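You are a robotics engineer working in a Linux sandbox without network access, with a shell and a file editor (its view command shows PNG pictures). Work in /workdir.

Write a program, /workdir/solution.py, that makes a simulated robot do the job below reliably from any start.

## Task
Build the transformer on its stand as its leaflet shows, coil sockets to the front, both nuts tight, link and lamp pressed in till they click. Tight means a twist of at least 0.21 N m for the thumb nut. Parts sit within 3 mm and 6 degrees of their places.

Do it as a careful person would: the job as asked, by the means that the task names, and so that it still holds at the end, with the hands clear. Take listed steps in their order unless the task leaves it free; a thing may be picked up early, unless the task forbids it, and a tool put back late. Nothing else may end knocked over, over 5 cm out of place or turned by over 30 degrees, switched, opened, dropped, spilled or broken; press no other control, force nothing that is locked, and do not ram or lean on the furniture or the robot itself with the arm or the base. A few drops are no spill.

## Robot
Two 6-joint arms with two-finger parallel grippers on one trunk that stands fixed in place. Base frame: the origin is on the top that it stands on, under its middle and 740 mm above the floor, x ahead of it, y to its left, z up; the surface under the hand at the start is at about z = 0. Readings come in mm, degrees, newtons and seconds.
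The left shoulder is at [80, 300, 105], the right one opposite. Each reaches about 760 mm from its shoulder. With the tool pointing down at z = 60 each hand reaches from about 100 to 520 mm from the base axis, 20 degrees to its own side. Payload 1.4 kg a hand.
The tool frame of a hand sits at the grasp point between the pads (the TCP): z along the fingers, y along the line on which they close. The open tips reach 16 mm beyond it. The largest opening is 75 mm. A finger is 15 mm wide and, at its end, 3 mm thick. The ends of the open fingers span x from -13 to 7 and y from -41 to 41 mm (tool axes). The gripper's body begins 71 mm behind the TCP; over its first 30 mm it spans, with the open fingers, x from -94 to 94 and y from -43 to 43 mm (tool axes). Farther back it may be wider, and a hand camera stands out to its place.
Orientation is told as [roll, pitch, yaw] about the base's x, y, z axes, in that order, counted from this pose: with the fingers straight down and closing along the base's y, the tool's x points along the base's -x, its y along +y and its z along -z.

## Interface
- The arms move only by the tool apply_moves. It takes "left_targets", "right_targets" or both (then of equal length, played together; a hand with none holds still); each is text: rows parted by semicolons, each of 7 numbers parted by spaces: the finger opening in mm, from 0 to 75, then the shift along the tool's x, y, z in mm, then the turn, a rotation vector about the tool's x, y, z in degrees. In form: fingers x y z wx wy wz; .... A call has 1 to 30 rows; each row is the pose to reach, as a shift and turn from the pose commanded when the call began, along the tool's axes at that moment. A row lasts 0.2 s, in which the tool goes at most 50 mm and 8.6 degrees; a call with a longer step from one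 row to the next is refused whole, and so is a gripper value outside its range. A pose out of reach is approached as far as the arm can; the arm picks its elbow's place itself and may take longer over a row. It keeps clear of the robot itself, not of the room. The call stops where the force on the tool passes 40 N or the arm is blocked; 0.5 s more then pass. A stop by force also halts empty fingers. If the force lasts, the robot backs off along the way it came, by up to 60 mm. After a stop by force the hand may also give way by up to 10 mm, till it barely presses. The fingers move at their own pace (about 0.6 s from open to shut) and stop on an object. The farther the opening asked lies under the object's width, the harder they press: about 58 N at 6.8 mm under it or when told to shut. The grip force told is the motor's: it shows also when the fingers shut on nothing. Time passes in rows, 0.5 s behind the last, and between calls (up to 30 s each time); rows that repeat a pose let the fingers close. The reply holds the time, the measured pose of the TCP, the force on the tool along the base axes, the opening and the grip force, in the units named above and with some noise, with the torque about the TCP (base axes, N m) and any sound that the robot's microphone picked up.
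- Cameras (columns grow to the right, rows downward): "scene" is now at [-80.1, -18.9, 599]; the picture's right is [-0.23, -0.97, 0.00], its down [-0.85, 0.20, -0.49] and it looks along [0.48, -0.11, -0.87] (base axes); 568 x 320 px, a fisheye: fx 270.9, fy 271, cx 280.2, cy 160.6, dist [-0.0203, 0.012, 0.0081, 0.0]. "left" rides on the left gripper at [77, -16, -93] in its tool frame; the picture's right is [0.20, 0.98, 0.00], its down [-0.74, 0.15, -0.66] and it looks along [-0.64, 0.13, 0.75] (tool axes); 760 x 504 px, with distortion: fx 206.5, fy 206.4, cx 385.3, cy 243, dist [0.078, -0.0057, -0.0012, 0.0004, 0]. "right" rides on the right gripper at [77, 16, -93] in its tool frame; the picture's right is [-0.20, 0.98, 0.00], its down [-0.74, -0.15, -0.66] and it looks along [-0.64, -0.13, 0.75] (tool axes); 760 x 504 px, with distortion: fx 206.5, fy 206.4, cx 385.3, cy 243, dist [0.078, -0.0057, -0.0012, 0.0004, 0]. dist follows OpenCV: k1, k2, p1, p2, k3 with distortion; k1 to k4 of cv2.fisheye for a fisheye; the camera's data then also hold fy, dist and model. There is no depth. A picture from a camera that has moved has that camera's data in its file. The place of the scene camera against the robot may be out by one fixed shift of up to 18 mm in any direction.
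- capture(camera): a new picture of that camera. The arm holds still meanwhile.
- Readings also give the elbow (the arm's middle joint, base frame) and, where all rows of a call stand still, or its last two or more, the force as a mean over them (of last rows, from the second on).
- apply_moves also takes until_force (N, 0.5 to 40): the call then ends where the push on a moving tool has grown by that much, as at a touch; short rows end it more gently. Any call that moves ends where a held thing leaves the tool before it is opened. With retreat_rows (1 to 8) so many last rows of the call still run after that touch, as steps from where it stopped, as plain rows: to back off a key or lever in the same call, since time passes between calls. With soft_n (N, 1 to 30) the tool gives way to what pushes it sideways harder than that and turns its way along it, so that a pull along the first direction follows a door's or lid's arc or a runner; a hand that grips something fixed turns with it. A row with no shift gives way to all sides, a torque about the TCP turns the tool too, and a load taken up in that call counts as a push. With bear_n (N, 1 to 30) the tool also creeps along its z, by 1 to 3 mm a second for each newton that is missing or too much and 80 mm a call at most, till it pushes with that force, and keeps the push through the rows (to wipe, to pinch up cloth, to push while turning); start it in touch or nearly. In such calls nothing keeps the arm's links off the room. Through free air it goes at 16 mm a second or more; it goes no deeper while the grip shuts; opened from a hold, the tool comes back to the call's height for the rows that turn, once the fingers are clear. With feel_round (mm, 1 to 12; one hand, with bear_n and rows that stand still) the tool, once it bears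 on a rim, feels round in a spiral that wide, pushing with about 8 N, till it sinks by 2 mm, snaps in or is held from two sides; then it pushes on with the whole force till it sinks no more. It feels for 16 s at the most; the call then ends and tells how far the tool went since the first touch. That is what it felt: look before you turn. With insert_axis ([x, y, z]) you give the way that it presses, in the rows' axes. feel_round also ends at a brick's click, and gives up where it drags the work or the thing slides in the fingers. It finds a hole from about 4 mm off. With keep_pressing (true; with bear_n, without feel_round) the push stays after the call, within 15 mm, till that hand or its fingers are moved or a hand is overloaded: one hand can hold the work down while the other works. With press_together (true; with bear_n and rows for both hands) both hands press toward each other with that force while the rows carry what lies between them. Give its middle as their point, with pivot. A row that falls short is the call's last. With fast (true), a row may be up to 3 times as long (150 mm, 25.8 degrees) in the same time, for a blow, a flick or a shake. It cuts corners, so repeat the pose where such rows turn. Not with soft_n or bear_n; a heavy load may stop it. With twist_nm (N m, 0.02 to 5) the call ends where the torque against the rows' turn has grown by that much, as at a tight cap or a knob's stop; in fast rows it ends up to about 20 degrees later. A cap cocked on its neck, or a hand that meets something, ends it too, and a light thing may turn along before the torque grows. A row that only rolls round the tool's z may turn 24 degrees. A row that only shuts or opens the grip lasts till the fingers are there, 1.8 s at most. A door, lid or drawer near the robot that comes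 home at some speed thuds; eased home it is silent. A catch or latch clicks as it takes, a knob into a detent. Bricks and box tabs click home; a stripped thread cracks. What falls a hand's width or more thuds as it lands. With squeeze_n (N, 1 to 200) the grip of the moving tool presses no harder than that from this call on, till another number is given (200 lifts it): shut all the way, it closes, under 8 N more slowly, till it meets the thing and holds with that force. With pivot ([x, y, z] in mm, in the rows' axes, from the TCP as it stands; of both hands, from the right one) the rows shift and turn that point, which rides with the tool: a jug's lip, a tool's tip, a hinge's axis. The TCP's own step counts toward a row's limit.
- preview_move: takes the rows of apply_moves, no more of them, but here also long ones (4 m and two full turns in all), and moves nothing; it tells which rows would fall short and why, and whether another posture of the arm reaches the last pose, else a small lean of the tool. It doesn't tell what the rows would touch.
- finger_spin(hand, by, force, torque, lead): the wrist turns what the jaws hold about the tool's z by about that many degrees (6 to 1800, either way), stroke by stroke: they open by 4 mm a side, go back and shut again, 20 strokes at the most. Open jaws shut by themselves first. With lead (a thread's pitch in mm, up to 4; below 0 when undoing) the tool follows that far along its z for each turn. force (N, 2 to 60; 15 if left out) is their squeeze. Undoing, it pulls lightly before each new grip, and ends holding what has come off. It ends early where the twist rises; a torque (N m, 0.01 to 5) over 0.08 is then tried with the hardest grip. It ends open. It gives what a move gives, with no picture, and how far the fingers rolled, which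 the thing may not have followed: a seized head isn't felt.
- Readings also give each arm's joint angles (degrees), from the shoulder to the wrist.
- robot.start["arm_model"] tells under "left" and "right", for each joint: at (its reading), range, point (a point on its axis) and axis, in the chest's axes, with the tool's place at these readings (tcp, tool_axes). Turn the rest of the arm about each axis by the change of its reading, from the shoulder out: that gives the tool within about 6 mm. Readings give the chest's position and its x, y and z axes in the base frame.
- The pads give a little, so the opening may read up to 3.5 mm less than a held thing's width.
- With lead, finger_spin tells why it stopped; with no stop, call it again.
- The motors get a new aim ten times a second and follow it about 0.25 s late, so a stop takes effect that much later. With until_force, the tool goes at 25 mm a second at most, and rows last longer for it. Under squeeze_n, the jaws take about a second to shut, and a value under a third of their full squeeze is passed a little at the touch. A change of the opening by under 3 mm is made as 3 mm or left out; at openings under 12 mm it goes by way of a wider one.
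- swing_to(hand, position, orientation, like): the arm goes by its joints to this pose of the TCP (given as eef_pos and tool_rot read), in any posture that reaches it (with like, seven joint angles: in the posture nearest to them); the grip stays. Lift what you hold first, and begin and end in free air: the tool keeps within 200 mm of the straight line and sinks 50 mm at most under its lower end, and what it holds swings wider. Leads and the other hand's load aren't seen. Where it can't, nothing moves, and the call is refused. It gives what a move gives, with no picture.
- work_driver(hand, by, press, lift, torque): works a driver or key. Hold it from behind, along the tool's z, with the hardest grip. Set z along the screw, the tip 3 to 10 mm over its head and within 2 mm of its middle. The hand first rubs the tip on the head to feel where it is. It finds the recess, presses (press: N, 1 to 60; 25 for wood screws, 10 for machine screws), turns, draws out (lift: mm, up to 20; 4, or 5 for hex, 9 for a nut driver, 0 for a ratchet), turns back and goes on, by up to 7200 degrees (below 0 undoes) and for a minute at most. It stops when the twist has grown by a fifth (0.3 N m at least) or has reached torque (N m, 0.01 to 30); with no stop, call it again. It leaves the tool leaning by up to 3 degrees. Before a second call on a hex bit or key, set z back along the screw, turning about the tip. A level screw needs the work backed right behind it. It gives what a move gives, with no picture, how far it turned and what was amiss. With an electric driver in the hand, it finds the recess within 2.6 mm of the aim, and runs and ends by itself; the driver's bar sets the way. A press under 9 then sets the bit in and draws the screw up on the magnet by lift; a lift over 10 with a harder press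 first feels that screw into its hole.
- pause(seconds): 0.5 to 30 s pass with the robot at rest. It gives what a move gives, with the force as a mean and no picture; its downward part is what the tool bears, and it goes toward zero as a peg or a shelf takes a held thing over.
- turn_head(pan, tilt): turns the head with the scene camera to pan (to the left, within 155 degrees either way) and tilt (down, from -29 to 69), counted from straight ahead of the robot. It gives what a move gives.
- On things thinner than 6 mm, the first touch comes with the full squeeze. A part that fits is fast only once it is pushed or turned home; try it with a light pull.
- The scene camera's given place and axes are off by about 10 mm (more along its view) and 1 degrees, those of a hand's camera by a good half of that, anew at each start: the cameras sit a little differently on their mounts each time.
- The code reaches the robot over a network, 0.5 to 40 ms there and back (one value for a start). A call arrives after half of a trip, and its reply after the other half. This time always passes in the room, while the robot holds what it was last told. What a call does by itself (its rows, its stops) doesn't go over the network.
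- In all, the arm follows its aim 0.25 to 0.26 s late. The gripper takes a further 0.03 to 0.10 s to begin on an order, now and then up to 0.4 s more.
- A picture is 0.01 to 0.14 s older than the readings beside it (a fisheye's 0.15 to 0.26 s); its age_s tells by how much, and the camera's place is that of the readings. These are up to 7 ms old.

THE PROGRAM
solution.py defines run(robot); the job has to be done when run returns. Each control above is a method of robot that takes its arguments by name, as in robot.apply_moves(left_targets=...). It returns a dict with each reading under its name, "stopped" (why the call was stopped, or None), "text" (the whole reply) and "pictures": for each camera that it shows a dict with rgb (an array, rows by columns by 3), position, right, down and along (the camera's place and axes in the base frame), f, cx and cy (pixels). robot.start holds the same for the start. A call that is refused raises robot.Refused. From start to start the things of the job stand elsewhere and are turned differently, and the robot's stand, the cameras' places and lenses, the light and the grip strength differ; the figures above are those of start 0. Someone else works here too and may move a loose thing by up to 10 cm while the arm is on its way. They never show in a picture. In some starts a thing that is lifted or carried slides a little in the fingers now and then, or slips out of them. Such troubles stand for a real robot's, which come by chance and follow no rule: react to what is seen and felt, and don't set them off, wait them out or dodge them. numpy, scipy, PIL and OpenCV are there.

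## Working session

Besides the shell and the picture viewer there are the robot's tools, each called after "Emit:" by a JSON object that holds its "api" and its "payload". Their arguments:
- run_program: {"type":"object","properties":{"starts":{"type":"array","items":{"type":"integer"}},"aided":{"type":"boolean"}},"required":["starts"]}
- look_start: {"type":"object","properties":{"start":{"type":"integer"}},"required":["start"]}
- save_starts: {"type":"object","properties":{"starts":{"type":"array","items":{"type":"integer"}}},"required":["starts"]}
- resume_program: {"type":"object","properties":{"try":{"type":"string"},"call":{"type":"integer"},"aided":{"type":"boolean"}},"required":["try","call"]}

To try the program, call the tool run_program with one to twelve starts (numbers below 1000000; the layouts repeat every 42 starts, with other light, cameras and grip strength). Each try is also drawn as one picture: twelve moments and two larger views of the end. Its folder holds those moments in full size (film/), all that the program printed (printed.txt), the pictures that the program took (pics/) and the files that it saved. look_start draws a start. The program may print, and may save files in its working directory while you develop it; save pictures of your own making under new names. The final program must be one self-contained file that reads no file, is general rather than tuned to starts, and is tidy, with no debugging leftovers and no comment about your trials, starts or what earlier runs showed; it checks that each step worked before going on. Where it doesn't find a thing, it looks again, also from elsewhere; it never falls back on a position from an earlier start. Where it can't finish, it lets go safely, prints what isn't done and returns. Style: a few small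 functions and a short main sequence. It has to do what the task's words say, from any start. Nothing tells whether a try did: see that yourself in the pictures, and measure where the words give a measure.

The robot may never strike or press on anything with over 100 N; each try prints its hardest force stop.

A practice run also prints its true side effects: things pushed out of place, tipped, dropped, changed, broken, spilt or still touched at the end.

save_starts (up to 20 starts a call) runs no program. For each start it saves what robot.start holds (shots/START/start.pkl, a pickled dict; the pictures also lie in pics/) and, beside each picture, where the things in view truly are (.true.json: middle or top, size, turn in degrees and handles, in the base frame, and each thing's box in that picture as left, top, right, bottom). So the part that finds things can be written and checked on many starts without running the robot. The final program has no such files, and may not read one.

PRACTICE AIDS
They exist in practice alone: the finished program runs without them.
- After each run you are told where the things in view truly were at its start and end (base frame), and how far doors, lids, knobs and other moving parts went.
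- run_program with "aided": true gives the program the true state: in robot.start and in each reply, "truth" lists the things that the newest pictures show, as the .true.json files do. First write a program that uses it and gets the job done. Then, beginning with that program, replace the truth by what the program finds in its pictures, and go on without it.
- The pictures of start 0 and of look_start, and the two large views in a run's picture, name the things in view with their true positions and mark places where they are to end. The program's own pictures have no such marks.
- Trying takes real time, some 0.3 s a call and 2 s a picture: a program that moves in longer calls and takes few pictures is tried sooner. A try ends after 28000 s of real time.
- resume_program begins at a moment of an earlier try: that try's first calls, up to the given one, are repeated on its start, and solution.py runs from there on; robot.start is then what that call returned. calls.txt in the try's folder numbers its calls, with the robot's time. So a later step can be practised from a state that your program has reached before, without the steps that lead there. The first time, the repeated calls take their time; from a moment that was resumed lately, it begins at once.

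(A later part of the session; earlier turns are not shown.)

```bash
cd /workdir && ls -la . src dev runs && wc -l src/*.py && cat src/a_geom.py src/b_shapes.py
```

```text
.:
total 84
drwxr-xr-x  9 agent agent  4096 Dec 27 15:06 .
drwxr-xr-x 22 root  root   4096 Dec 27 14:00 ..
drwxr-xr-x  2 agent agent  4096 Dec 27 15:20 __pycache__
drwxr-xr-x  3 agent agent  4096 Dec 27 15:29 dev
drwxr-xr-x  2 agent agent  4096 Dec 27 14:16 pics
drwxr-xr-x 15 agent agent  4096 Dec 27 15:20 runs
drwxr-xr-x 44 agent agent  4096 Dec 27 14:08 shots
-rw-r--r--  1 agent agent 48212 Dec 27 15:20 solution.py
drwxr-xr-x  2 agent agent  4096 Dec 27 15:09 src
drwxr-xr-x  3 agent agent  4096 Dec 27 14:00 start0

dev:
total 2044
drwxr-xr-x 3 agent agent    4096 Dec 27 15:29 .
drwxr-xr-x 9 agent agent    4096 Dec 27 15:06 ..
-rw-r--r-- 1 agent agent    3743 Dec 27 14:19 ba.py
-rw-r--r-- 1 agent agent   13028 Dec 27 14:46 ba24b.pkl
-rw-r--r-- 1 agent agent    1107 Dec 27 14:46 cal24.pkl
-rw-r--r-- 1 agent agent 1927608 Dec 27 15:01 colours.pkl
-rw-r--r-- 1 agent agent    1356 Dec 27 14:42 e2.py
-rw-r--r-- 1 agent agent    2229 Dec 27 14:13 exp_arm.py
-rw-r--r-- 1 agent agent     445 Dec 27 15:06 fake.py
-rw-r--r-- 1 agent agent    1484 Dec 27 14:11 geo.py
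-rw-r--r-- 1 agent agent    2004 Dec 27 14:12 kin.py
-rw-r--r-- 1 agent agent    2602 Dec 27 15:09 lib.py
-rw-r--r-- 1 agent agent     340 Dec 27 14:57 m1.py
-rwxr-xr-x 1 agent agent     113 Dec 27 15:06 mk.sh
-rw-r--r-- 1 agent agent    2263 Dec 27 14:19 models.py
-rw-r--r-- 1 agent agent    1447 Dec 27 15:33 o1.txt
-rw-r--r-- 1 agent agent    1457 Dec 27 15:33 o2.txt
drwxr-xr-x 2 agent agent    4096 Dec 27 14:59 old
-rw-r--r-- 1 agent agent     514 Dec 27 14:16 sheet.py
-rw-r--r-- 1 agent agent    6926 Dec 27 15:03 stands.pkl
-rw-r--r-- 1 agent agent    1420 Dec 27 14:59 u1.py
-rw-r--r-- 1 agent agent     649 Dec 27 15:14 u10.py
-rw-r--r-- 1 agent agent     399 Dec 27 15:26 u11.py
-rw-r--r-- 1 agent agent     714 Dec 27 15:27 u12.py
-rw-r--r-- 1 agent agent    2531 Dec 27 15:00 u2.py
-rw-r--r-- 1 agent agent     490 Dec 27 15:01 u3.py
-rw-r--r-- 1 agent agent    1393 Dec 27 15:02 u4.py
-rw-r--r-- 1 agent agent     526 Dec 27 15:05 u5.py
-rw-r--r-- 1 agent agent     216 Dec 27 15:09 u6.py
-rw-r--r-- 1 agent agent    1985 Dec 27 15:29 u7.py
-rw-r--r-- 1 agent agent     544 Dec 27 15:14 u8.py
-rw-r--r-- 1 agent agent     850 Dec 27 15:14 u9.py
-rw-r--r-- 1 agent agent    6421 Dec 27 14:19 vis.py
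-rw-r--r-- 1 agent agent     544 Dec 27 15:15 x_survey.py
-rw-r--r-- 1 agent agent    1024 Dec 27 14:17 zoom.py

runs:
total 60
drwxr-xr-x 15 agent agent 4096 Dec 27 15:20 .
drwxr-xr-x  9 agent agent 4096 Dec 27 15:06 ..
drwxr-xr-x  3 agent agent 4096 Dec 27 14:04 002_start1
drwxr-xr-x  4 agent agent 4096 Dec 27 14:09 005_start0
drwxr-xr-x  4 agent agent 4096 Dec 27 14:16 006_start24
drwxr-xr-x  4 agent agent 4096 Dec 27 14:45 007_start24
drwxr-xr-x  4 agent agent 4096 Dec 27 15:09 008_start1
drwxr-xr-x  4 agent agent 4096 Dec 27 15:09 008_start11
drwxr-xr-x  4 agent agent 4096 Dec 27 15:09 008_start16
drwxr-xr-x  4 agent agent 4096 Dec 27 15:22 009_start18
drwxr-xr-x  4 agent agent 4096 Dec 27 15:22 009_start21
drwxr-xr-x  4 agent agent 4096 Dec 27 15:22 009_start31
drwxr-xr-x  4 agent agent 4096 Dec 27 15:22 009_start36
drwxr-xr-x  4 agent agent 4096 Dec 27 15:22 009_start5
drwxr-xr-x  4 agent agent 4096 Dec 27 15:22 009_start6

src:
total 76
drwxr-xr-x 2 agent agent  4096 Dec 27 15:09 .
drwxr-xr-x 9 agent agent  4096 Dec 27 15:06 ..
-rw-r--r-- 1 agent agent  4488 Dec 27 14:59 a_geom.py
-rw-r--r-- 1 agent agent  6872 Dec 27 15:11 b_shapes.py
-rw-r--r-- 1 agent agent  8233 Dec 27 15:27 c_view.py
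-rw-r--r-- 1 agent agent 10646 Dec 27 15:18 d_find.py
-rw-r--r-- 1 agent agent  3341 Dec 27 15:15 e_terrain.py
-rw-r--r-- 1 agent agent  8851 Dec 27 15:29 f_arm.py
-rw-r--r-- 1 agent agent  5671 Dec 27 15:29 g_cell.py
-rw-r--r-- 1 agent agent   689 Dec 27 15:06 z_dev.py
  123 src/a_geom.py
  123 src/b_shapes.py
  145 src/c_view.py
  194 src/d_find.py
   68 src/e_terrain.py
  178 src/f_arm.py
  103 src/g_cell.py
   17 src/z_dev.py
  951 total
"""Build the demountable transformer on its stand, guided by the cameras.

Units are mm, degrees, N and s. Poses are 4x4 matrices in a world frame that is tied to the stand.
"""
import cv2
import numpy as np
from scipy.optimize import least_squares
from scipy.spatial import ConvexHull
from scipy.spatial.transform import Rotation

inv, norm = np.linalg.inv, np.linalg.norm
X, Y, Z = 0, 1, 2
EYE = np.eye(4)
RNG = np.random.default_rng(0)


class Failed(Exception):
    """A step did not work out."""


# ---------------------------------------------------------------- poses

def pose(position=(0, 0, 0), rotation=np.eye(3)):
    T = np.tile(EYE, np.broadcast_shapes(np.shape(position)[:-1], np.shape(rotation)[:-2]) + (1, 1))
    T[..., :3, :3], T[..., :3, 3] = rotation, position
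    return T


def shift(x=0., y=0., z=0.):
    return pose(np.stack(np.broadcast_arrays(x, y, z), -1))


def turn(axis, degrees):
    angle, i, j = np.radians(degrees), (axis + 1) % 3, (axis + 2) % 3
    T = np.tile(EYE, np.shape(angle) + (1, 1))
    T[..., i, i] = T[..., j, j] = np.cos(angle)
    T[..., j, i], T[..., i, j] = np.sin(angle), -np.sin(angle)
    return T


def twist(v):
    """The pose given by a shift and a rotation vector."""
    v = np.asarray(v, float)
    return pose(v[..., :3], Rotation.from_rotvec(v[..., 3:], degrees=True).as_matrix())


def untwist(T):
    return np.concatenate([T[..., :3, 3], Rotation.from_matrix(T[..., :3, :3]).as_rotvec(degrees=True)], -1)


def apply(T, points):
    return points @ np.swapaxes(T[..., :3, :3], -1, -2) + T[..., None, :3, 3]


def unit(v):
    return v / (norm(v, axis=-1, keepdims=True) + 1e-12)


def apart(A, B):
    """Distance and angle between two poses."""
    d = untwist(inv(A) @ B)
    return norm(d[..., :3], axis=-1), norm(d[..., 3:], axis=-1)


def spread(*sigmas):
    return np.diag(np.square(np.array(sigmas, float)))


# ---------------------------------------------------------------- arm kinematics

DOWN = turn(Y, 180)
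SHOULDER = {"right": np.array([60., -300, 105]), "left": np.array([60., 300, 105])}
LIMITS = {"right": np.array([[-148, -88, 2, -88, -88, -118], [173, 118, 175, 88, 88, 118.]]),
          "left": np.array([[-173, -88, 2, -88, -88, -118], [148, 118, 175, 88, 88, 118.]])}
LINKS = [(shift(), Z, 1, 0), (shift(20), Y, 1, 0), (shift(z=264), Y, 1, -90),
         (shift(245, 0, 60), Y, 1, -90), (shift(z=-74), X, -1, 0), (shift(), Z, -1, 0)]
TOOL = shift(-44, 0, -166.3) @ DOWN
MASSES = [(1, (0, 0, 132), 1.47), (2, (122, 0, 54), .98), (3, (20, 0, -55), .47), (4, (0, 0, -20), .4), (5, (-10, 0, -90), .7)]


def link_frames(side, q):
    frames = [pose(SHOULDER[side])]
    for j, (offset, axis, sign, zero) in enumerate(LINKS):
        frames.append(frames[-1] @ offset @ turn(axis, sign * q[..., j] + zero))
    return frames[1:]


def forward(side, q):
    return link_frames(side, q)[-1] @ TOOL


def backward(side, T):
    """Joint angles for tool poses; far outside the limits where there are none."""
    wrist = T @ inv(TOOL)
    x, y, z = np.moveaxis(wrist[..., :3, 3] - SHOULDER[side], -1, 0)
    q1 = np.degrees(np.arctan2(y, x))
    M = turn(Z, -q1) @ wrist
    pitch = np.arctan2(M[..., 0, 2], M[..., 2, 2])
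    out, up, fore = np.hypot(x, y) - 20 + 74 * np.sin(pitch), z + 74 * np.cos(pitch), np.hypot(245, 60)
    d = np.hypot(out, up)
    q2 = np.arctan2(out, up) - np.arccos(np.clip((264 ** 2 + d * d - fore ** 2) / (2 * 264 * d), -1, 1))
    q3 = np.pi + np.arctan2(60, 245) - np.arccos(np.clip((264 ** 2 + fore ** 2 - d * d) / (2 * 264 * fore), -1, 1))
    rest = [q2, q3, pitch - q2 - q3 + np.pi, np.arcsin(np.clip(M[..., 1, 2], -1, 1)), -np.arctan2(M[..., 1, 0], M[..., 1, 1])]
    return np.stack([q1] + [np.degrees(a) for a in rest], -1)


def joint_room(side, q):
    return np.minimum(q - LIMITS[side][0], LIMITS[side][1] - q).min(-1)


def joint_torques(side, q, loads):
    """Torques (N m) of forces, each given as (link, point on that link, force)."""
    frames, torques = link_frames(side, q), np.zeros(np.shape(q))
    for link, point, force in loads:
        at = apply(frames[link], np.array([point], float))[..., 0, :]
        for j in range(link + 1):
            axis = LINKS[j][2] * frames[j][..., :3, LINKS[j][1]]
            torques[..., j] += (axis * np.cross(at - frames[j][..., :3, 3], force)).sum(-1) / 1000
    return torques


def own_weight(side, q):
    return joint_torques(side, q, [(link, point, (0, 0, -9.81 * mass)) for link, point, mass in MASSES])


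# ---------------------------------------------------------------- shapes

def pm(half):
    return -half, half


def box(xs, ys, zs):
    return np.array([(x, y, z) for x in xs for y in ys for z in zs], float)


def ring(x, y, radius, z, n=16):
    a = np.arange(n) * 2 * np.pi / n
    return np.c_[x + radius * np.cos(a), y + radius * np.sin(a), np.full(n, z)]


def rod(x, y, *radii_at_heights, n=16):
    return np.vstack([ring(x, y, radius, z, n) for radius, z in radii_at_heights])


def skin(corners, step):
    """Points spread over the surface of a convex solid."""
    points = [corners]
    for a, b, c in corners[ConvexHull(corners).simplices]:
        n = int(2 * max(norm(b - a), norm(c - a), norm(c - b)) / step) + 1
        u, v = np.mgrid[:n + 1, :n + 1].reshape(2, -1) / n
        points.append((a + np.outer(u, b - a) + np.outer(v, c - a))[u + v < 1.001])
    points = np.vstack(points)
    return points[np.unique(np.round(points / step), axis=0, return_index=True)[1]]


class Shape:
    """Convex solids, each (colour, corners[, edge radius]), and the rims of holes in upward faces."""

    def __init__(self, solids, holes=()):
        self.solids = [(s[0], s[1]) for s in solids]
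        self.corners = np.vstack([s[1] for s in solids])
        self.middle = (self.corners.min(0) + self.corners.max(0)) / 2
        self.reach = norm(self.corners - self.middle, axis=1).max()
        self.colours = list(dict.fromkeys(s[0] for s in solids))
        self.skins = [skin(s[1], max(3, self.reach / 12)) for s in solids]
        hulls = [ConvexHull(s[1]) for s in solids]
        planes = [np.unique(h.equations.round(5), axis=0) for h in hulls]
        self.planes, self.first = np.vstack(planes), np.cumsum([0] + [len(p) for p in planes[:-1]])
        lines = [(a, b, EYE[Z, :3], EYE[Z, :3], 0) for rim in holes for a, b in zip(rim, np.roll(rim, 1, 0))]
        for hull, solid in zip(hulls, solids):
            normals = hull.equations[:, :3]
            lines += [(*hull.points[np.delete(hull.simplices[f], k)], normals[f], normals[g], sum(solid[2:]))
                      for f, others in enumerate(hull.neighbors) for k, g in enumerate(others)
                      if g > f and normals[f] @ normals[g] < .9995]
        self.sample_edges(lines)

    def sample_edges(self, lines, step=2.5):
        rows = []
        for a, b, left, right, radius in lines:
            length = norm(b - a)
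            n = max(1, round(length / step))
            rows += [np.r_[a + t * (b - a), unit(b - a), left, right, radius, length / n]
                     for t in (np.arange(n) + .5) / n if min(t, 1 - t) * length >= radius]
        rows = np.array(rows)
        P, left, right = rows[:, :3], rows[:, 6:9], rows[:, 9:12]
        filled = sum((self.depth(P + .2 * (u * left + v * right)) < 0) * 1 for u in pm(1) for v in pm(1))
        rows = rows[np.where((left * right).sum(1) < .3, filled % 2 == 1, self.depth(P + .2 * (left + right)) > 0)]
        self.points, self.along, self.left, self.right, self.radius, self.length = np.split(rows, [3, 6, 9, 12, 13], 1)
        self.sharp = abs((self.left * self.right).sum(1) - .875) > .12499

    def depth(self, points):
        """About the distance from the shape, below zero inside it."""
        return np.maximum.reduceat(points @ self.planes[:, :3].T + self.planes[:, 3], self.first, axis=-1).min(-1)

    def hides(self, eye, points):
        e, p = (v @ self.planes[:, :3].T + self.planes[:, 3] + .15 for v in (eye, points))
        t = e / np.where(e == p, 1e-9, e - p)
        enter = np.maximum.reduceat(np.where(e > 0, np.where(p > 0, 2, t), 0), self.first, axis=1)
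        leave = np.minimum.reduceat(np.where((e <= 0) & (p > 0), t, 1), self.first, axis=1)
        return (enter < leave).any(1)

    def outline(self, eye):
        """Indices and places of the edge samples that show from the eye."""
        sight = eye - self.points
        a, b = (self.left * sight).sum(1) > 0, (self.right * sight).sum(1) > 0
        k = np.flatnonzero((a != b) | (a & self.sharp))
        k = k[~self.hides(eye, self.points[k])]
        outward, grazing = self.left[k] + self.right[k], unit(np.cross(self.along[k], sight[k]))
        grazing *= np.sign((grazing * outward).sum(1, keepdims=True))
        return k, self.points[k] + self.radius[k] * (np.where((a != b)[k, None], grazing, unit(outward)) - outward)


PLATE_TOP, POST_Y, POST_TOP, LEG_Y, SOCKET_X, SOCKET_TOP = 15, 76, 133.5, 35, -35, 24
PINS = [("steel", rod(0, y, (1, 0), (2, 3), (2, 15), n=8)) for y in pm(9.5)]
STAND = Shape([("green", box(pm(62), pm(95), (0, PLATE_TOP)), 2)]
              + [("steel", rod(0, y, (4, PLATE_TOP), (4, POST_TOP))) for y in pm(POST_Y)]
              + [("green", box((11.5 * s, 15.5 * s), pm(30), (PLATE_TOP, 20.5)), .7) for s in pm(1)]
              + [("green", box(pm(9.5), (46.5 * s, 50.5 * s), (PLATE_TOP, 20.5)), .7) for s in pm(1)]
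              + [("green", box((59 * s, 84.4 * s), (58 * t, 82.6 * t), (0, 1.2))) for s in pm(1) for t in pm(1)])
CORE = Shape([("iron", box(pm(10), pm(45), (0, 20)))] + [("iron", box(pm(10), (25 * s, 45 * s), (0, 70))) for s in pm(1)])
YOKE = Shape([("iron", box(pm(10), pm(45), (0, 20)))])
BAR = Shape([("steel", box(pm(12), pm(90), (0, 12)))], [ring(0, y, 4.8, 12) for y in pm(POST_Y)])
NUT = Shape([("brass", rod(0, 0, (15, 0), (15, 15), n=32))], [ring(0, 0, 4.1, 15, 12)])
LINK = Shape([("yellow", box(pm(6), pm(15), (15, 36)), 1.5)] + PINS)
LAMP = Shape([("white", box(pm(8), pm(15), (13.2, 31.5)), 1), ("brass", rod(0, 0, (5.4, 31.5), (5.4, 38), n=12)),
              ("white", rod(0, 0, (4.8, 40.4), (6, 43), (5.8, 45.7), (4.3, 48.2), (1.5, 49.8), n=12))] + PINS)
HOLDER = Shape([("beech", box(pm(22), pm(56), (0, 20)))], [ring(0, a + b, 2.7, 20, 8) for a in pm(31) for b in pm(9.5)])


def coil_shape(colour):
    return Shape([(colour, box(pm(24), pm(24), (44, 46))), ("copper", box(pm(20.3), pm(20.3), (2, 44))),
                  (colour, box((-45, -24), pm(19), (0, SOCKET_TOP))), (colour, box(pm(24), pm(24), (0, 2)))],
                 [box(pm(10.5), pm(10.5), [46])[[0, 1, 3, 2]]] + [ring(SOCKET_X, y, 2.25, SOCKET_TOP, 8) for y in pm(9.5)])


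FINGER = np.vstack([box((-5.5, 6.5), (0, 3), [16]), box((-20, 7.5), (0, 5.5), [0]), box((-90, 8), (0, 22), [-48]), box((-97, 8), (2, 23), [-62])])
PALM = [box((-100, 12), pm(43), (-100, -62)), rod(-44, 0, (33, -100), (33, -130), (45, -150), (45, -200)),
        box((10, 94), pm(33), (-112, -76))]
FINGER_SHAPE = Shape([("iron", FINGER + [0, -1, 0]), ("iron", FINGER + [1, 2, 1])])
FINGER_SKIN = np.vstack([p[(p[:, Z] > -25) == fine] for fine, step in ((True, 3), (False, 7)) for p in [skin(FINGER, step)]])
PALM_SKIN = np.vstack([skin(corners, 11) for corners in PALM])


def hand_points(opening):
    finger = FINGER_SKIN + [0, opening / 2, 0]
    return np.vstack([finger, finger * [1, -1, 1], PALM_SKIN])
```

```bash
cd /workdir && cat src/c_view.py src/d_find.py
```

```text
# ---------------------------------------------------------------- pictures and edge fitting

def sample(image, uv):
    n = uv.size // 2
    grid = np.pad(np.float32(uv).reshape(n, 2), ((0, 256 - n % 256), (0, 0))).reshape(-1, 256, 2)
    found = cv2.remap(image, grid, None, cv2.INTER_CUBIC, borderMode=cv2.BORDER_REPLICATE)
    return found.reshape(-1, 3)[:n].reshape(uv.shape[:-1] + (3,))


def given_pose(picture):
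    return pose(picture["position"], Rotation.from_matrix(np.array([picture[k] for k in ("right", "down", "along")]).T).as_matrix())


class View:
    """A picture, its camera's pose, and what rides in front of that camera as (shape, pose in the camera's frame)."""

    def __init__(self, picture, camera, riders=()):
        self.picture, self.pose, self.riders, self.table = picture, camera, list(riders), None
        self.rgb = cv2.GaussianBlur(picture["rgb"].astype(np.float32), (0, 0), .6)
        self.image = self.rgb @ np.array([[.58, .58, .58], [1.06, -1.06, 0], [.61, .61, -1.22]], np.float32).T
        self.open = np.ones(self.rgb.shape[:2], np.float32)
        for shape, T in self.riders:
            for points in shape.skins:
                uv, seen = self.project(apply(T, points))
                if seen.any():
                    cv2.fillConvexPoly(self.open, cv2.convexHull(uv.clip(-2000, 2000).astype(np.int32)), 0)
        self.open = cv2.erode(self.open, np.ones((7, 7)))

    def project(self, points):
        """Pixels of points in the camera's frame, and whether they lie in the picture."""
        x, y, z = np.moveaxis(points, -1, 0)
        p, r = self.picture, np.hypot(x, y) + 1e-9
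        d = p["dist"]
        if p["model"] == "fisheye":
            t = np.arctan2(r, z)
            u, v = np.array([x, y]) * t * np.polyval([d[3], d[2], d[1], d[0], 1], t * t) / r
        else:
            x, y = np.array([x, y]) / np.maximum(z, r / 3)
            s = x * x + y * y
            k = np.polyval([d[4], d[1], d[0], 1], s)
            u, v = x * k + 2 * d[2] * x * y + d[3] * (s + 2 * x * x), y * k + d[2] * (s + 2 * y * y) + 2 * d[3] * x * y
        uv = np.stack([p["f"] * u + p["cx"], p["fy"] * v + p["cy"]], -1)
        return uv, (z > .45 * r) & (uv > 4).all(-1) & (uv < np.array(self.rgb.shape[1::-1]) - 5).all(-1)

    def shows(self, points):
        """Pixels of points in the camera's frame, and whether they lie in the picture and beside the riders."""
        uv, seen = self.project(points)
        seen[seen] = self.open[tuple(uv[seen].astype(int).T[::-1])] > 0
        return uv, seen

    def hidden(self, points, others):
        """Which points (camera frame) lie behind the riders or behind other (shape, world pose) pairs."""
        hidden = np.zeros(len(points), bool)
        for shape, T in self.riders + [(shape, inv(self.pose) @ T) for shape, T in others]:
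            near = ~hidden & (norm(np.cross(unit(points), apply(T, shape.middle[None])), axis=1) < shape.reach)
            if near.any():
                hidden[near] = shape.hides(inv(T)[:3, 3], apply(inv(T), points[near]))
        return hidden

    def edges(self, shape, T, others):
        """The edge samples in sight: points on the shape, pixels, directions across the edge, weights."""
        M = inv(self.pose) @ T
        k, points = shape.outline(inv(M)[:3, 3])
        uv, seen = self.project(apply(M, points))
        seen[seen] = ~self.hidden(apply(M, points[seen]), others)
        k, points, uv = k[seen], points[seen], uv[seen]
        along = self.project(apply(M, points + shape.along[k] * shape.length[k]))[0] - uv
        return points, uv, unit(along)[:, ::-1] * [-1, 1], np.minimum(norm(along, axis=1) / 3, 1)

    def nearest_edges(self, uv, across, reach):
        """How far off the nearest clear edge in the picture lies, and how clear it is."""
        steps, n = np.arange(-reach - 1, reach + 1.01, .5), np.arange(len(uv))
        beside = np.arange(-1, 2)[:, None] * (across[:, None, None, ::-1] * [-1, 1])
        profile = sample(self.image, uv[:, None, None] + steps[:, None, None] * across[:, None, None] + beside).mean(2)
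        slope = norm(profile[:, 2:] - profile[:, :-2], axis=2)
        inner = slope[:, 1:-1]
        score = (inner >= slope[:, :-2]) * (inner > slope[:, 2:]) * inner / (inner + 20) * np.exp(-.5 * (steps[2:-2] / (.6 * reach)) ** 2)
        i = score.argmax(1)
        a, b, c = slope[n, i], slope[n, i + 1], slope[n, i + 2]
        offset = steps[i + 2] + .25 * (a - c) / np.minimum(a - 2 * b + c, -1e-6)
        return np.clip(offset, -reach, reach), (score[n, i] > 0) * b * b / (b * b + 100)


def sightings(views, group, T, others):
    """(view, points in the group's frame, pixels, across, weights) for a rigid group of (shape, pose) at pose T."""
    for view in views:
        found = [view.edges(shape, T @ G, [(s, T @ H) for s, H in group if H is not G] + list(others)) for shape, G in group]
        points = np.vstack([apply(G, f[0]) for (_, G), f in zip(group, found)])
        if len(points) > 5:
            yield (view, points, *(np.concatenate([f[i] for f in found]) for i in (1, 2, 3)))


class Fit:
    """A group's pose, drawn from a guess onto the edges in the pictures; share is the part of its outline that was found."""

    def __init__(self, views, group, guess, prior, covariance, others=(), reaches=(5, 3, 2, 2)):
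        self.pose, self.share, self.support, self.information = guess, 0., 0., np.zeros((6, 6))
        for reach in reaches:
            seen = list(sightings(views, group, self.pose, others))
            if seen:
                self.step(seen, reach, prior, inv(covariance))

    def step(self, seen, reach, prior, stiffness):
        nudges, rows = self.pose @ twist(np.eye(6) * .05), []
        for view, points, uv, across, weights in seen:
            offset, clear = view.nearest_edges(uv, across, reach)
            moved = view.project(apply(inv(view.pose) @ nudges, points))[0] - uv
            rows.append(np.c_[(moved * across).sum(-1).T / .05, -offset, clear * weights, weights])
        J, (miss, clear, weights) = np.vstack(rows)[:, :6], np.vstack(rows)[:, 6:].T
        change, off = np.zeros(6), untwist(inv(prior) @ self.pose)
        for i in range(6):
            w = clear / (1 + ((miss + J @ change) / max(.4, reach * .5 * .7 ** i)) ** 2) ** 2
            self.information = J.T @ (J * w[:, None])
            change = -np.linalg.solve(self.information + stiffness, J.T @ (w * miss) + stiffness @ off)
        self.pose = self.pose @ twist(change)
        self.support = (clear * (abs(miss + J @ change) < .8)).sum()
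        self.share = self.support / weights.sum()


def promising(view, group, centre, covariance, others, count, samples):
    """Of many random poses about the centre, those that lay the outline best on edges."""
    for _, points, uv, across, weights in sightings([view], group, centre, others):
        k = slice(None, None, 1 + len(points) // 400)
        poses = centre @ twist(RNG.multivariate_normal(np.zeros(6), covariance, samples))
        pixels = view.project(apply(inv(view.pose) @ poses, points[k]))[0]
        doubt = np.median(norm(pixels - uv[k], axis=-1))
        if doubt > 1.5:
            gap = min(3., doubt / 8 + .7)
            soft = cv2.GaussianBlur(view.image, (0, 0), gap)
            slope = norm(sample(soft, pixels + gap * across[k]) - sample(soft, pixels - gap * across[k]), axis=-1)
            return list(poses[np.argsort(-(slope / (slope + 25)) @ weights[k])[:count]])
    return []


def align(view, group, prior, covariance, others=(), rounds=1):
    """Fit a group whose pose is known only roughly. Further rounds try out what the best fit leaves loose."""
    fits, centre, doubt = [Fit([view], group, prior, prior, covariance, others)], prior, covariance
    for _ in range(rounds):
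        guesses = promising(view, group, centre, doubt, others, 1 + rounds, 200 + 300 * rounds ** 2)
        fits += [Fit([view], group, guess, prior, covariance, others, (12, 8, 5, 3, 2, 2)[3 - rounds:]) for guess in guesses]
        best = max(fits, key=lambda fit: fit.share)
        centre, doubt = best.pose, inv(best.information / (8 * best.support + 1) + inv(covariance))
    return max(fits, key=lambda fit: fit.share)


# ---------------------------------------------------------------- finding things by colour and outline

# Mean and spread of brightness, red against green and blue against green: logarithms, relative to the bench top.
COLOURS = {"bench": (-.08, -.003, .012, .2, .024, .04), "side bench": (0, -.11, .21, .2, .022, .03),
           "iron": (-.95, -.035, .06, .27, .05, .08), "green": (-.7, -.22, .11, .25, .04, .05),
           "steel": (.05, -.06, .14, .35, .025, .035), "white": (.2, -.065, .145, .3, .026, .036),
           "red": (-.9, 1.05, 0, .3, .25, .17), "blue": (-.75, -.42, .72, .3, .15, .18),
           "copper": (-1.05, .65, -.55, .25, .13, .2), "brass": (-.55, .15, -.62, .28, .05, .16),
           "yellow": (-.35, .17, -1.25, .25, .05, .3), "beech": (-.22, .155, -.18, .25, .04, .06)}
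UPRIGHT, UPSIDE_DOWN = [shift()], [turn(Y, 180)]
ON_FACE, ON_END = [turn(Y, 90), turn(Y, -90)], [turn(X, 90), turn(X, -90)]


def bench_colour(view):
    """The colour of the bench top, the commonest brownish one in front of the robot."""
    grid = np.mgrid[120:480:6, -300:300:6, :1].reshape(3, -1).T
    uv, seen = view.shows(apply(inv(view.pose), grid))
    r, g, b = sample(view.rgb, uv[seen]).T
    brown = (r > 1.25 * b) & (r > 1.03 * g) & (r < 1.35 * g)
    return np.median([r[brown], g[brown], b[brown]], 1)


def colour_misfits(view, uv):
    rgb = sample(view.rgb, uv).clip(0)
    logs, glare = np.log((rgb + 8) / (view.table + 8)), ((rgb.min(-1, keepdims=True) - 145) / 70).clip(0, 1)
    features = np.stack([logs.mean(-1), logs[..., 0] - logs[..., 1], logs[..., 2] - logs[..., 1]], -1)
    features = np.float32(features + glare * (COLOURS["white"][:3] - features))
    return {name: 3 * np.log1p((((features - np.float32(c[:3])) / np.float32(c[3:])) ** 2).sum(-1) / 3) for name, c in COLOURS.items()}


def colour_scores(view, uv, colours):
    """From -1 to 1: how much the pixels look like each of the colours."""
    misfit = colour_misfits(view, uv)
    ground, best = np.minimum(misfit["bench"], misfit["side bench"]), np.min(list(misfit.values()), 0)
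    return np.stack([np.minimum((ground - misfit[c]) / 1.5, 1.5 - (misfit[c] - best) / 2).clip(-1, 1) for c in colours], -1)


def likeness(views, shape, T, others):
    """How well the colours in the pictures agree with a shape at pose T, and the share of it in sight."""
    points = np.vstack([skin + .8 * unit(skin.mean(0) - skin) for skin in shape.skins])
    colour = np.concatenate([[shape.colours.index(c)] * len(skin) for (c, _), skin in zip(shape.solids, shape.skins)])
    sums, counts, total = np.zeros(len(shape.colours)), np.zeros(len(shape.colours)), 1e-9
    for view in views:
        M = inv(view.pose) @ T
        eye = inv(M)[:3, 3]
        k = np.flatnonzero(~shape.hides(eye, points + 2 * unit(eye - points)))
        uv, seen = view.shows(apply(M, points[k]))
        seen[seen] = ~view.hidden(apply(M, points[k[seen]]), others)
        total, k = total + len(k), k[seen]
        if len(k):
            np.add.at(sums, colour[k], colour_scores(view, uv[seen], shape.colours)[np.arange(len(k)), colour[k]])
            np.add.at(counts, colour[k], 1)
    worst = (sums / (counts + 1e-9))[counts > 5].min(initial=1)
    return sums.sum() / (counts.sum() + 1e-9) * np.clip(worst + 1.2, .2, 1), counts.sum() / total


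def standing_out(views, shape, T, others):
    """The share of the top round a resting shape that differs from it in colour."""
    corners = apply(T, shape.corners)
    outline = cv2.convexHull(np.float32(corners[:, None, :2] + ring(0, 0, 9, 0)[:, :2]).reshape(-1, 2))[:, 0]
    around = np.vstack([np.linspace(a, b, int(norm(b - a) / 4) + 1) for a, b in zip(outline, np.roll(outline, 1, 0))])
    alike = [[False]]
    for view in views:
        local = apply(inv(view.pose), np.c_[around, np.full(len(around), corners[:, Z].min())])
        uv, seen = view.shows(local)
        alike.append(colour_scores(view, uv[seen & ~view.hidden(local, others + [(shape, T)])], shape.colours[:1])[:, 0] > .5)
    return 1 - np.concatenate(alike).mean()


def rating(views, shape, fit, others):
    agreement, in_sight = likeness(views, shape, fit.pose, others)
    return fit.share * agreement * min(1, in_sight / .4) * standing_out(views, shape, fit.pose, others) ** 2


class Chart:
    """A level grid over the bench on which pictures and shapes are projected."""

    def __init__(self, centre, half, step, height):
        n = np.int32(np.broadcast_to(half, 2) / step)
        self.origin, self.step, self.height = centre[:2] - n * step, step, height
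        self.points = np.moveaxis(np.mgrid[:2 * n[0] + 1, :2 * n[1] + 1, :1][..., 0], 0, -1) * step + np.r_[self.origin, height]

    def draw(self, image, eye, corners, value):
        sight = corners - eye
        cast = eye + sight * ((eye[Z] - self.height) / np.maximum(-sight[:, Z], 5))[:, None]
        cv2.fillConvexPoly(image, cv2.convexHull(np.int32((cast[:, 1::-1] - self.origin[::-1]) / self.step * 8)), value, shift=3)

    def covered(self, view, things):
        mask = np.zeros(self.points.shape[:2], np.uint8)
        for shape, T in things:
            for _, corners in shape.solids:
                self.draw(mask, view.pose[:3, 3], apply(T, corners), 1)
        return cv2.dilate(mask, np.ones((3, 3))) > 0

    def scores(self, view, colours, others):
        """Colour scores, zero where the view is blocked or known things account for it."""
        uv, seen = view.shows(apply(inv(view.pose), self.points))
        scores = colour_scores(view, uv, colours) * seen[..., None]
        for shape, T in others:
            mask = self.covered(view, [(shape, T)])
            if mask.any():
                theirs = colour_scores(view, uv[mask], shape.colours).max(-1, keepdims=True)
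                scores[mask] = (scores[mask] - theirs.clip(0)).clip(0) * (theirs < 0)
                seen &= ~mask | (scores.max(-1) > 0)
        return scores.astype(np.float32), seen

    def stencil(self, eye, shape, T):
        """One layer for each of the shape's colours, with a negative border."""
        labels = np.zeros(self.points.shape[:2], np.uint8)
        for colour, corners in sorted(shape.solids, key=lambda s: -norm(apply(T, s[1]).mean(0) - eye)):
            self.draw(labels, eye, apply(T, corners), shape.colours.index(colour) + 1)
        layers = np.float32(labels[..., None] == np.arange(1, len(shape.colours) + 1))
        return np.dstack([layers, -np.float32((cv2.dilate(labels, np.ones((5, 5))) > 0) & (labels == 0))])


def resting(shape, rest, floor=0.):
    """The shape in that attitude, centred over the origin and standing on the floor."""
    corners = apply(rest, shape.corners)
    return shift(*-(corners.min(0) + corners.max(0))[:2] / 2, floor - corners[:, Z].min()) @ rest


def blobs(views, shape, rest, others, centre, half, ground):
    """The likeliest places of a shape, by its colours as seen from straight above."""
    step = max(2.5, shape.reach / 20)
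    chart = Chart(centre, half, step, apply(rest, shape.solids[0][1])[:, Z].max())
    total, weight = 0, 1e-7
    for view in views:
        scores, seen = chart.scores(view, shape.colours, others)
        near = (seen * view.pose[Z, 3] / norm(chart.points - view.pose[:3, 3], axis=-1) ** 3)[..., None]
        total, weight = total + near * scores, weight + near
    small = Chart(np.zeros(2), shape.reach + 3 * step, step, chart.height)
    stencils = [small.stencil(np.array([0, 0, 1e5]), shape, turn(Z, yaw) @ rest) for yaw in range(0, 360, 10)]
    n = len(small.points) // 2
    scores = np.pad(with_border(total / weight * (ground.ravel()[cells_of(chart.points)] == 0)[..., None]), ((n, n), (n, n), (0, 0)))
    heat = np.max([cv2.matchTemplate(scores, s, cv2.TM_CCORR) / s.clip(0).sum() for s in stencils], 0)
    peaks = np.argwhere((heat >= cv2.dilate(heat, np.ones((n | 1, n | 1)))) & (heat > max(.03, .3 * heat.max())))
    return [chart.points[i, j] for i, j in sorted(peaks, key=lambda p: -heat[tuple(p)])[:8]]


def with_border(scores):
    """Adds the layer that meets a stencil's border."""
    return np.float32(np.dstack([scores, scores[..., 0].clip(0)]))


def best_views(views, point, others, count=3):
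    around = point + box(pm(15), pm(15), (0, 10))

    def worth(view):
        local = apply(inv(view.pose), around)
        return (view.shows(local)[1] & ~view.hidden(local, others)).mean() * view.pose[Z, 3] / norm(local[0]) ** 2
    return [view for view in sorted(views, key=worth, reverse=True)[:count] if worth(view) > 0]


def match(views, shape, rest, others, spot, yaws):
    """The best poses of a resting shape near a spot, by the colours under its stencil."""
    step, slack = max(1.5, shape.reach / 30), 12
    half = 1.5 * shape.reach + 5 * step
    inner, outer = Chart(spot, half, step, spot[Z]), Chart(spot, half + slack * step, step, spot[Z])
    poses = shift(*spot[:2]) @ turn(Z, yaws) @ rest
    total = 0
    for view in views:
        scores = with_border(outer.scores(view, shape.colours, others)[0])
        total += np.array([cv2.matchTemplate(scores, inner.stencil(view.pose[:3, 3], shape, T), cv2.TM_CCORR) for T in poses])
    best, found = total.max((1, 2)), []
    for k in np.argsort(-best):
        if best[k] > max(0, .75 * best.max()) and all(abs((yaws[k] - yaws[j] + 180) % 360 - 180) > 40 for j, _ in found):
            cell = np.array(np.unravel_index(total[k].argmax(), total[k].shape))
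            found.append((k, shift(*outer.origin - inner.origin + cell * step) @ poses[k]))
    return [T for _, T in found[:4]]


def level_spread(T, slide, spin, rise=1., lean=.7):
    """Covariance, in its own frame, of a thing that may slide and spin on a level top."""
    R = np.kron(np.eye(2), T[:3, :3])
    return R.T @ spread(slide, slide, rise, lean, lean, spin) @ R


def search(views, shape, rests, others, centre, half, ground, yaws=np.arange(0, 360, 6), rise=1., lean=.7):
    """(rating, pose) of the best match of a shape in the area, away from the raised parts of the ground."""
    best = 0., None
    for rest in rests:
        for spot in blobs(views, shape, rest, others, centre, half, ground):
            near = best_views(views, spot, others)
            for guess in match(near, shape, rest, others, spot, yaws) if near and best[0] < SURE else []:
                fit = Fit(near, [(shape, EYE)], guess, guess, level_spread(guess, 8, 10, rise, lean), others, (8, 5, 3, 2, 2))
                TRIED.append((rating(near, shape, fit, others), apply(fit.pose, shape.middle[None])[0]))
                best = max(best, (TRIED[-1][0], fit.pose), key=lambda b: b[0])
    return best


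SURE = .35
TRIED = []
```

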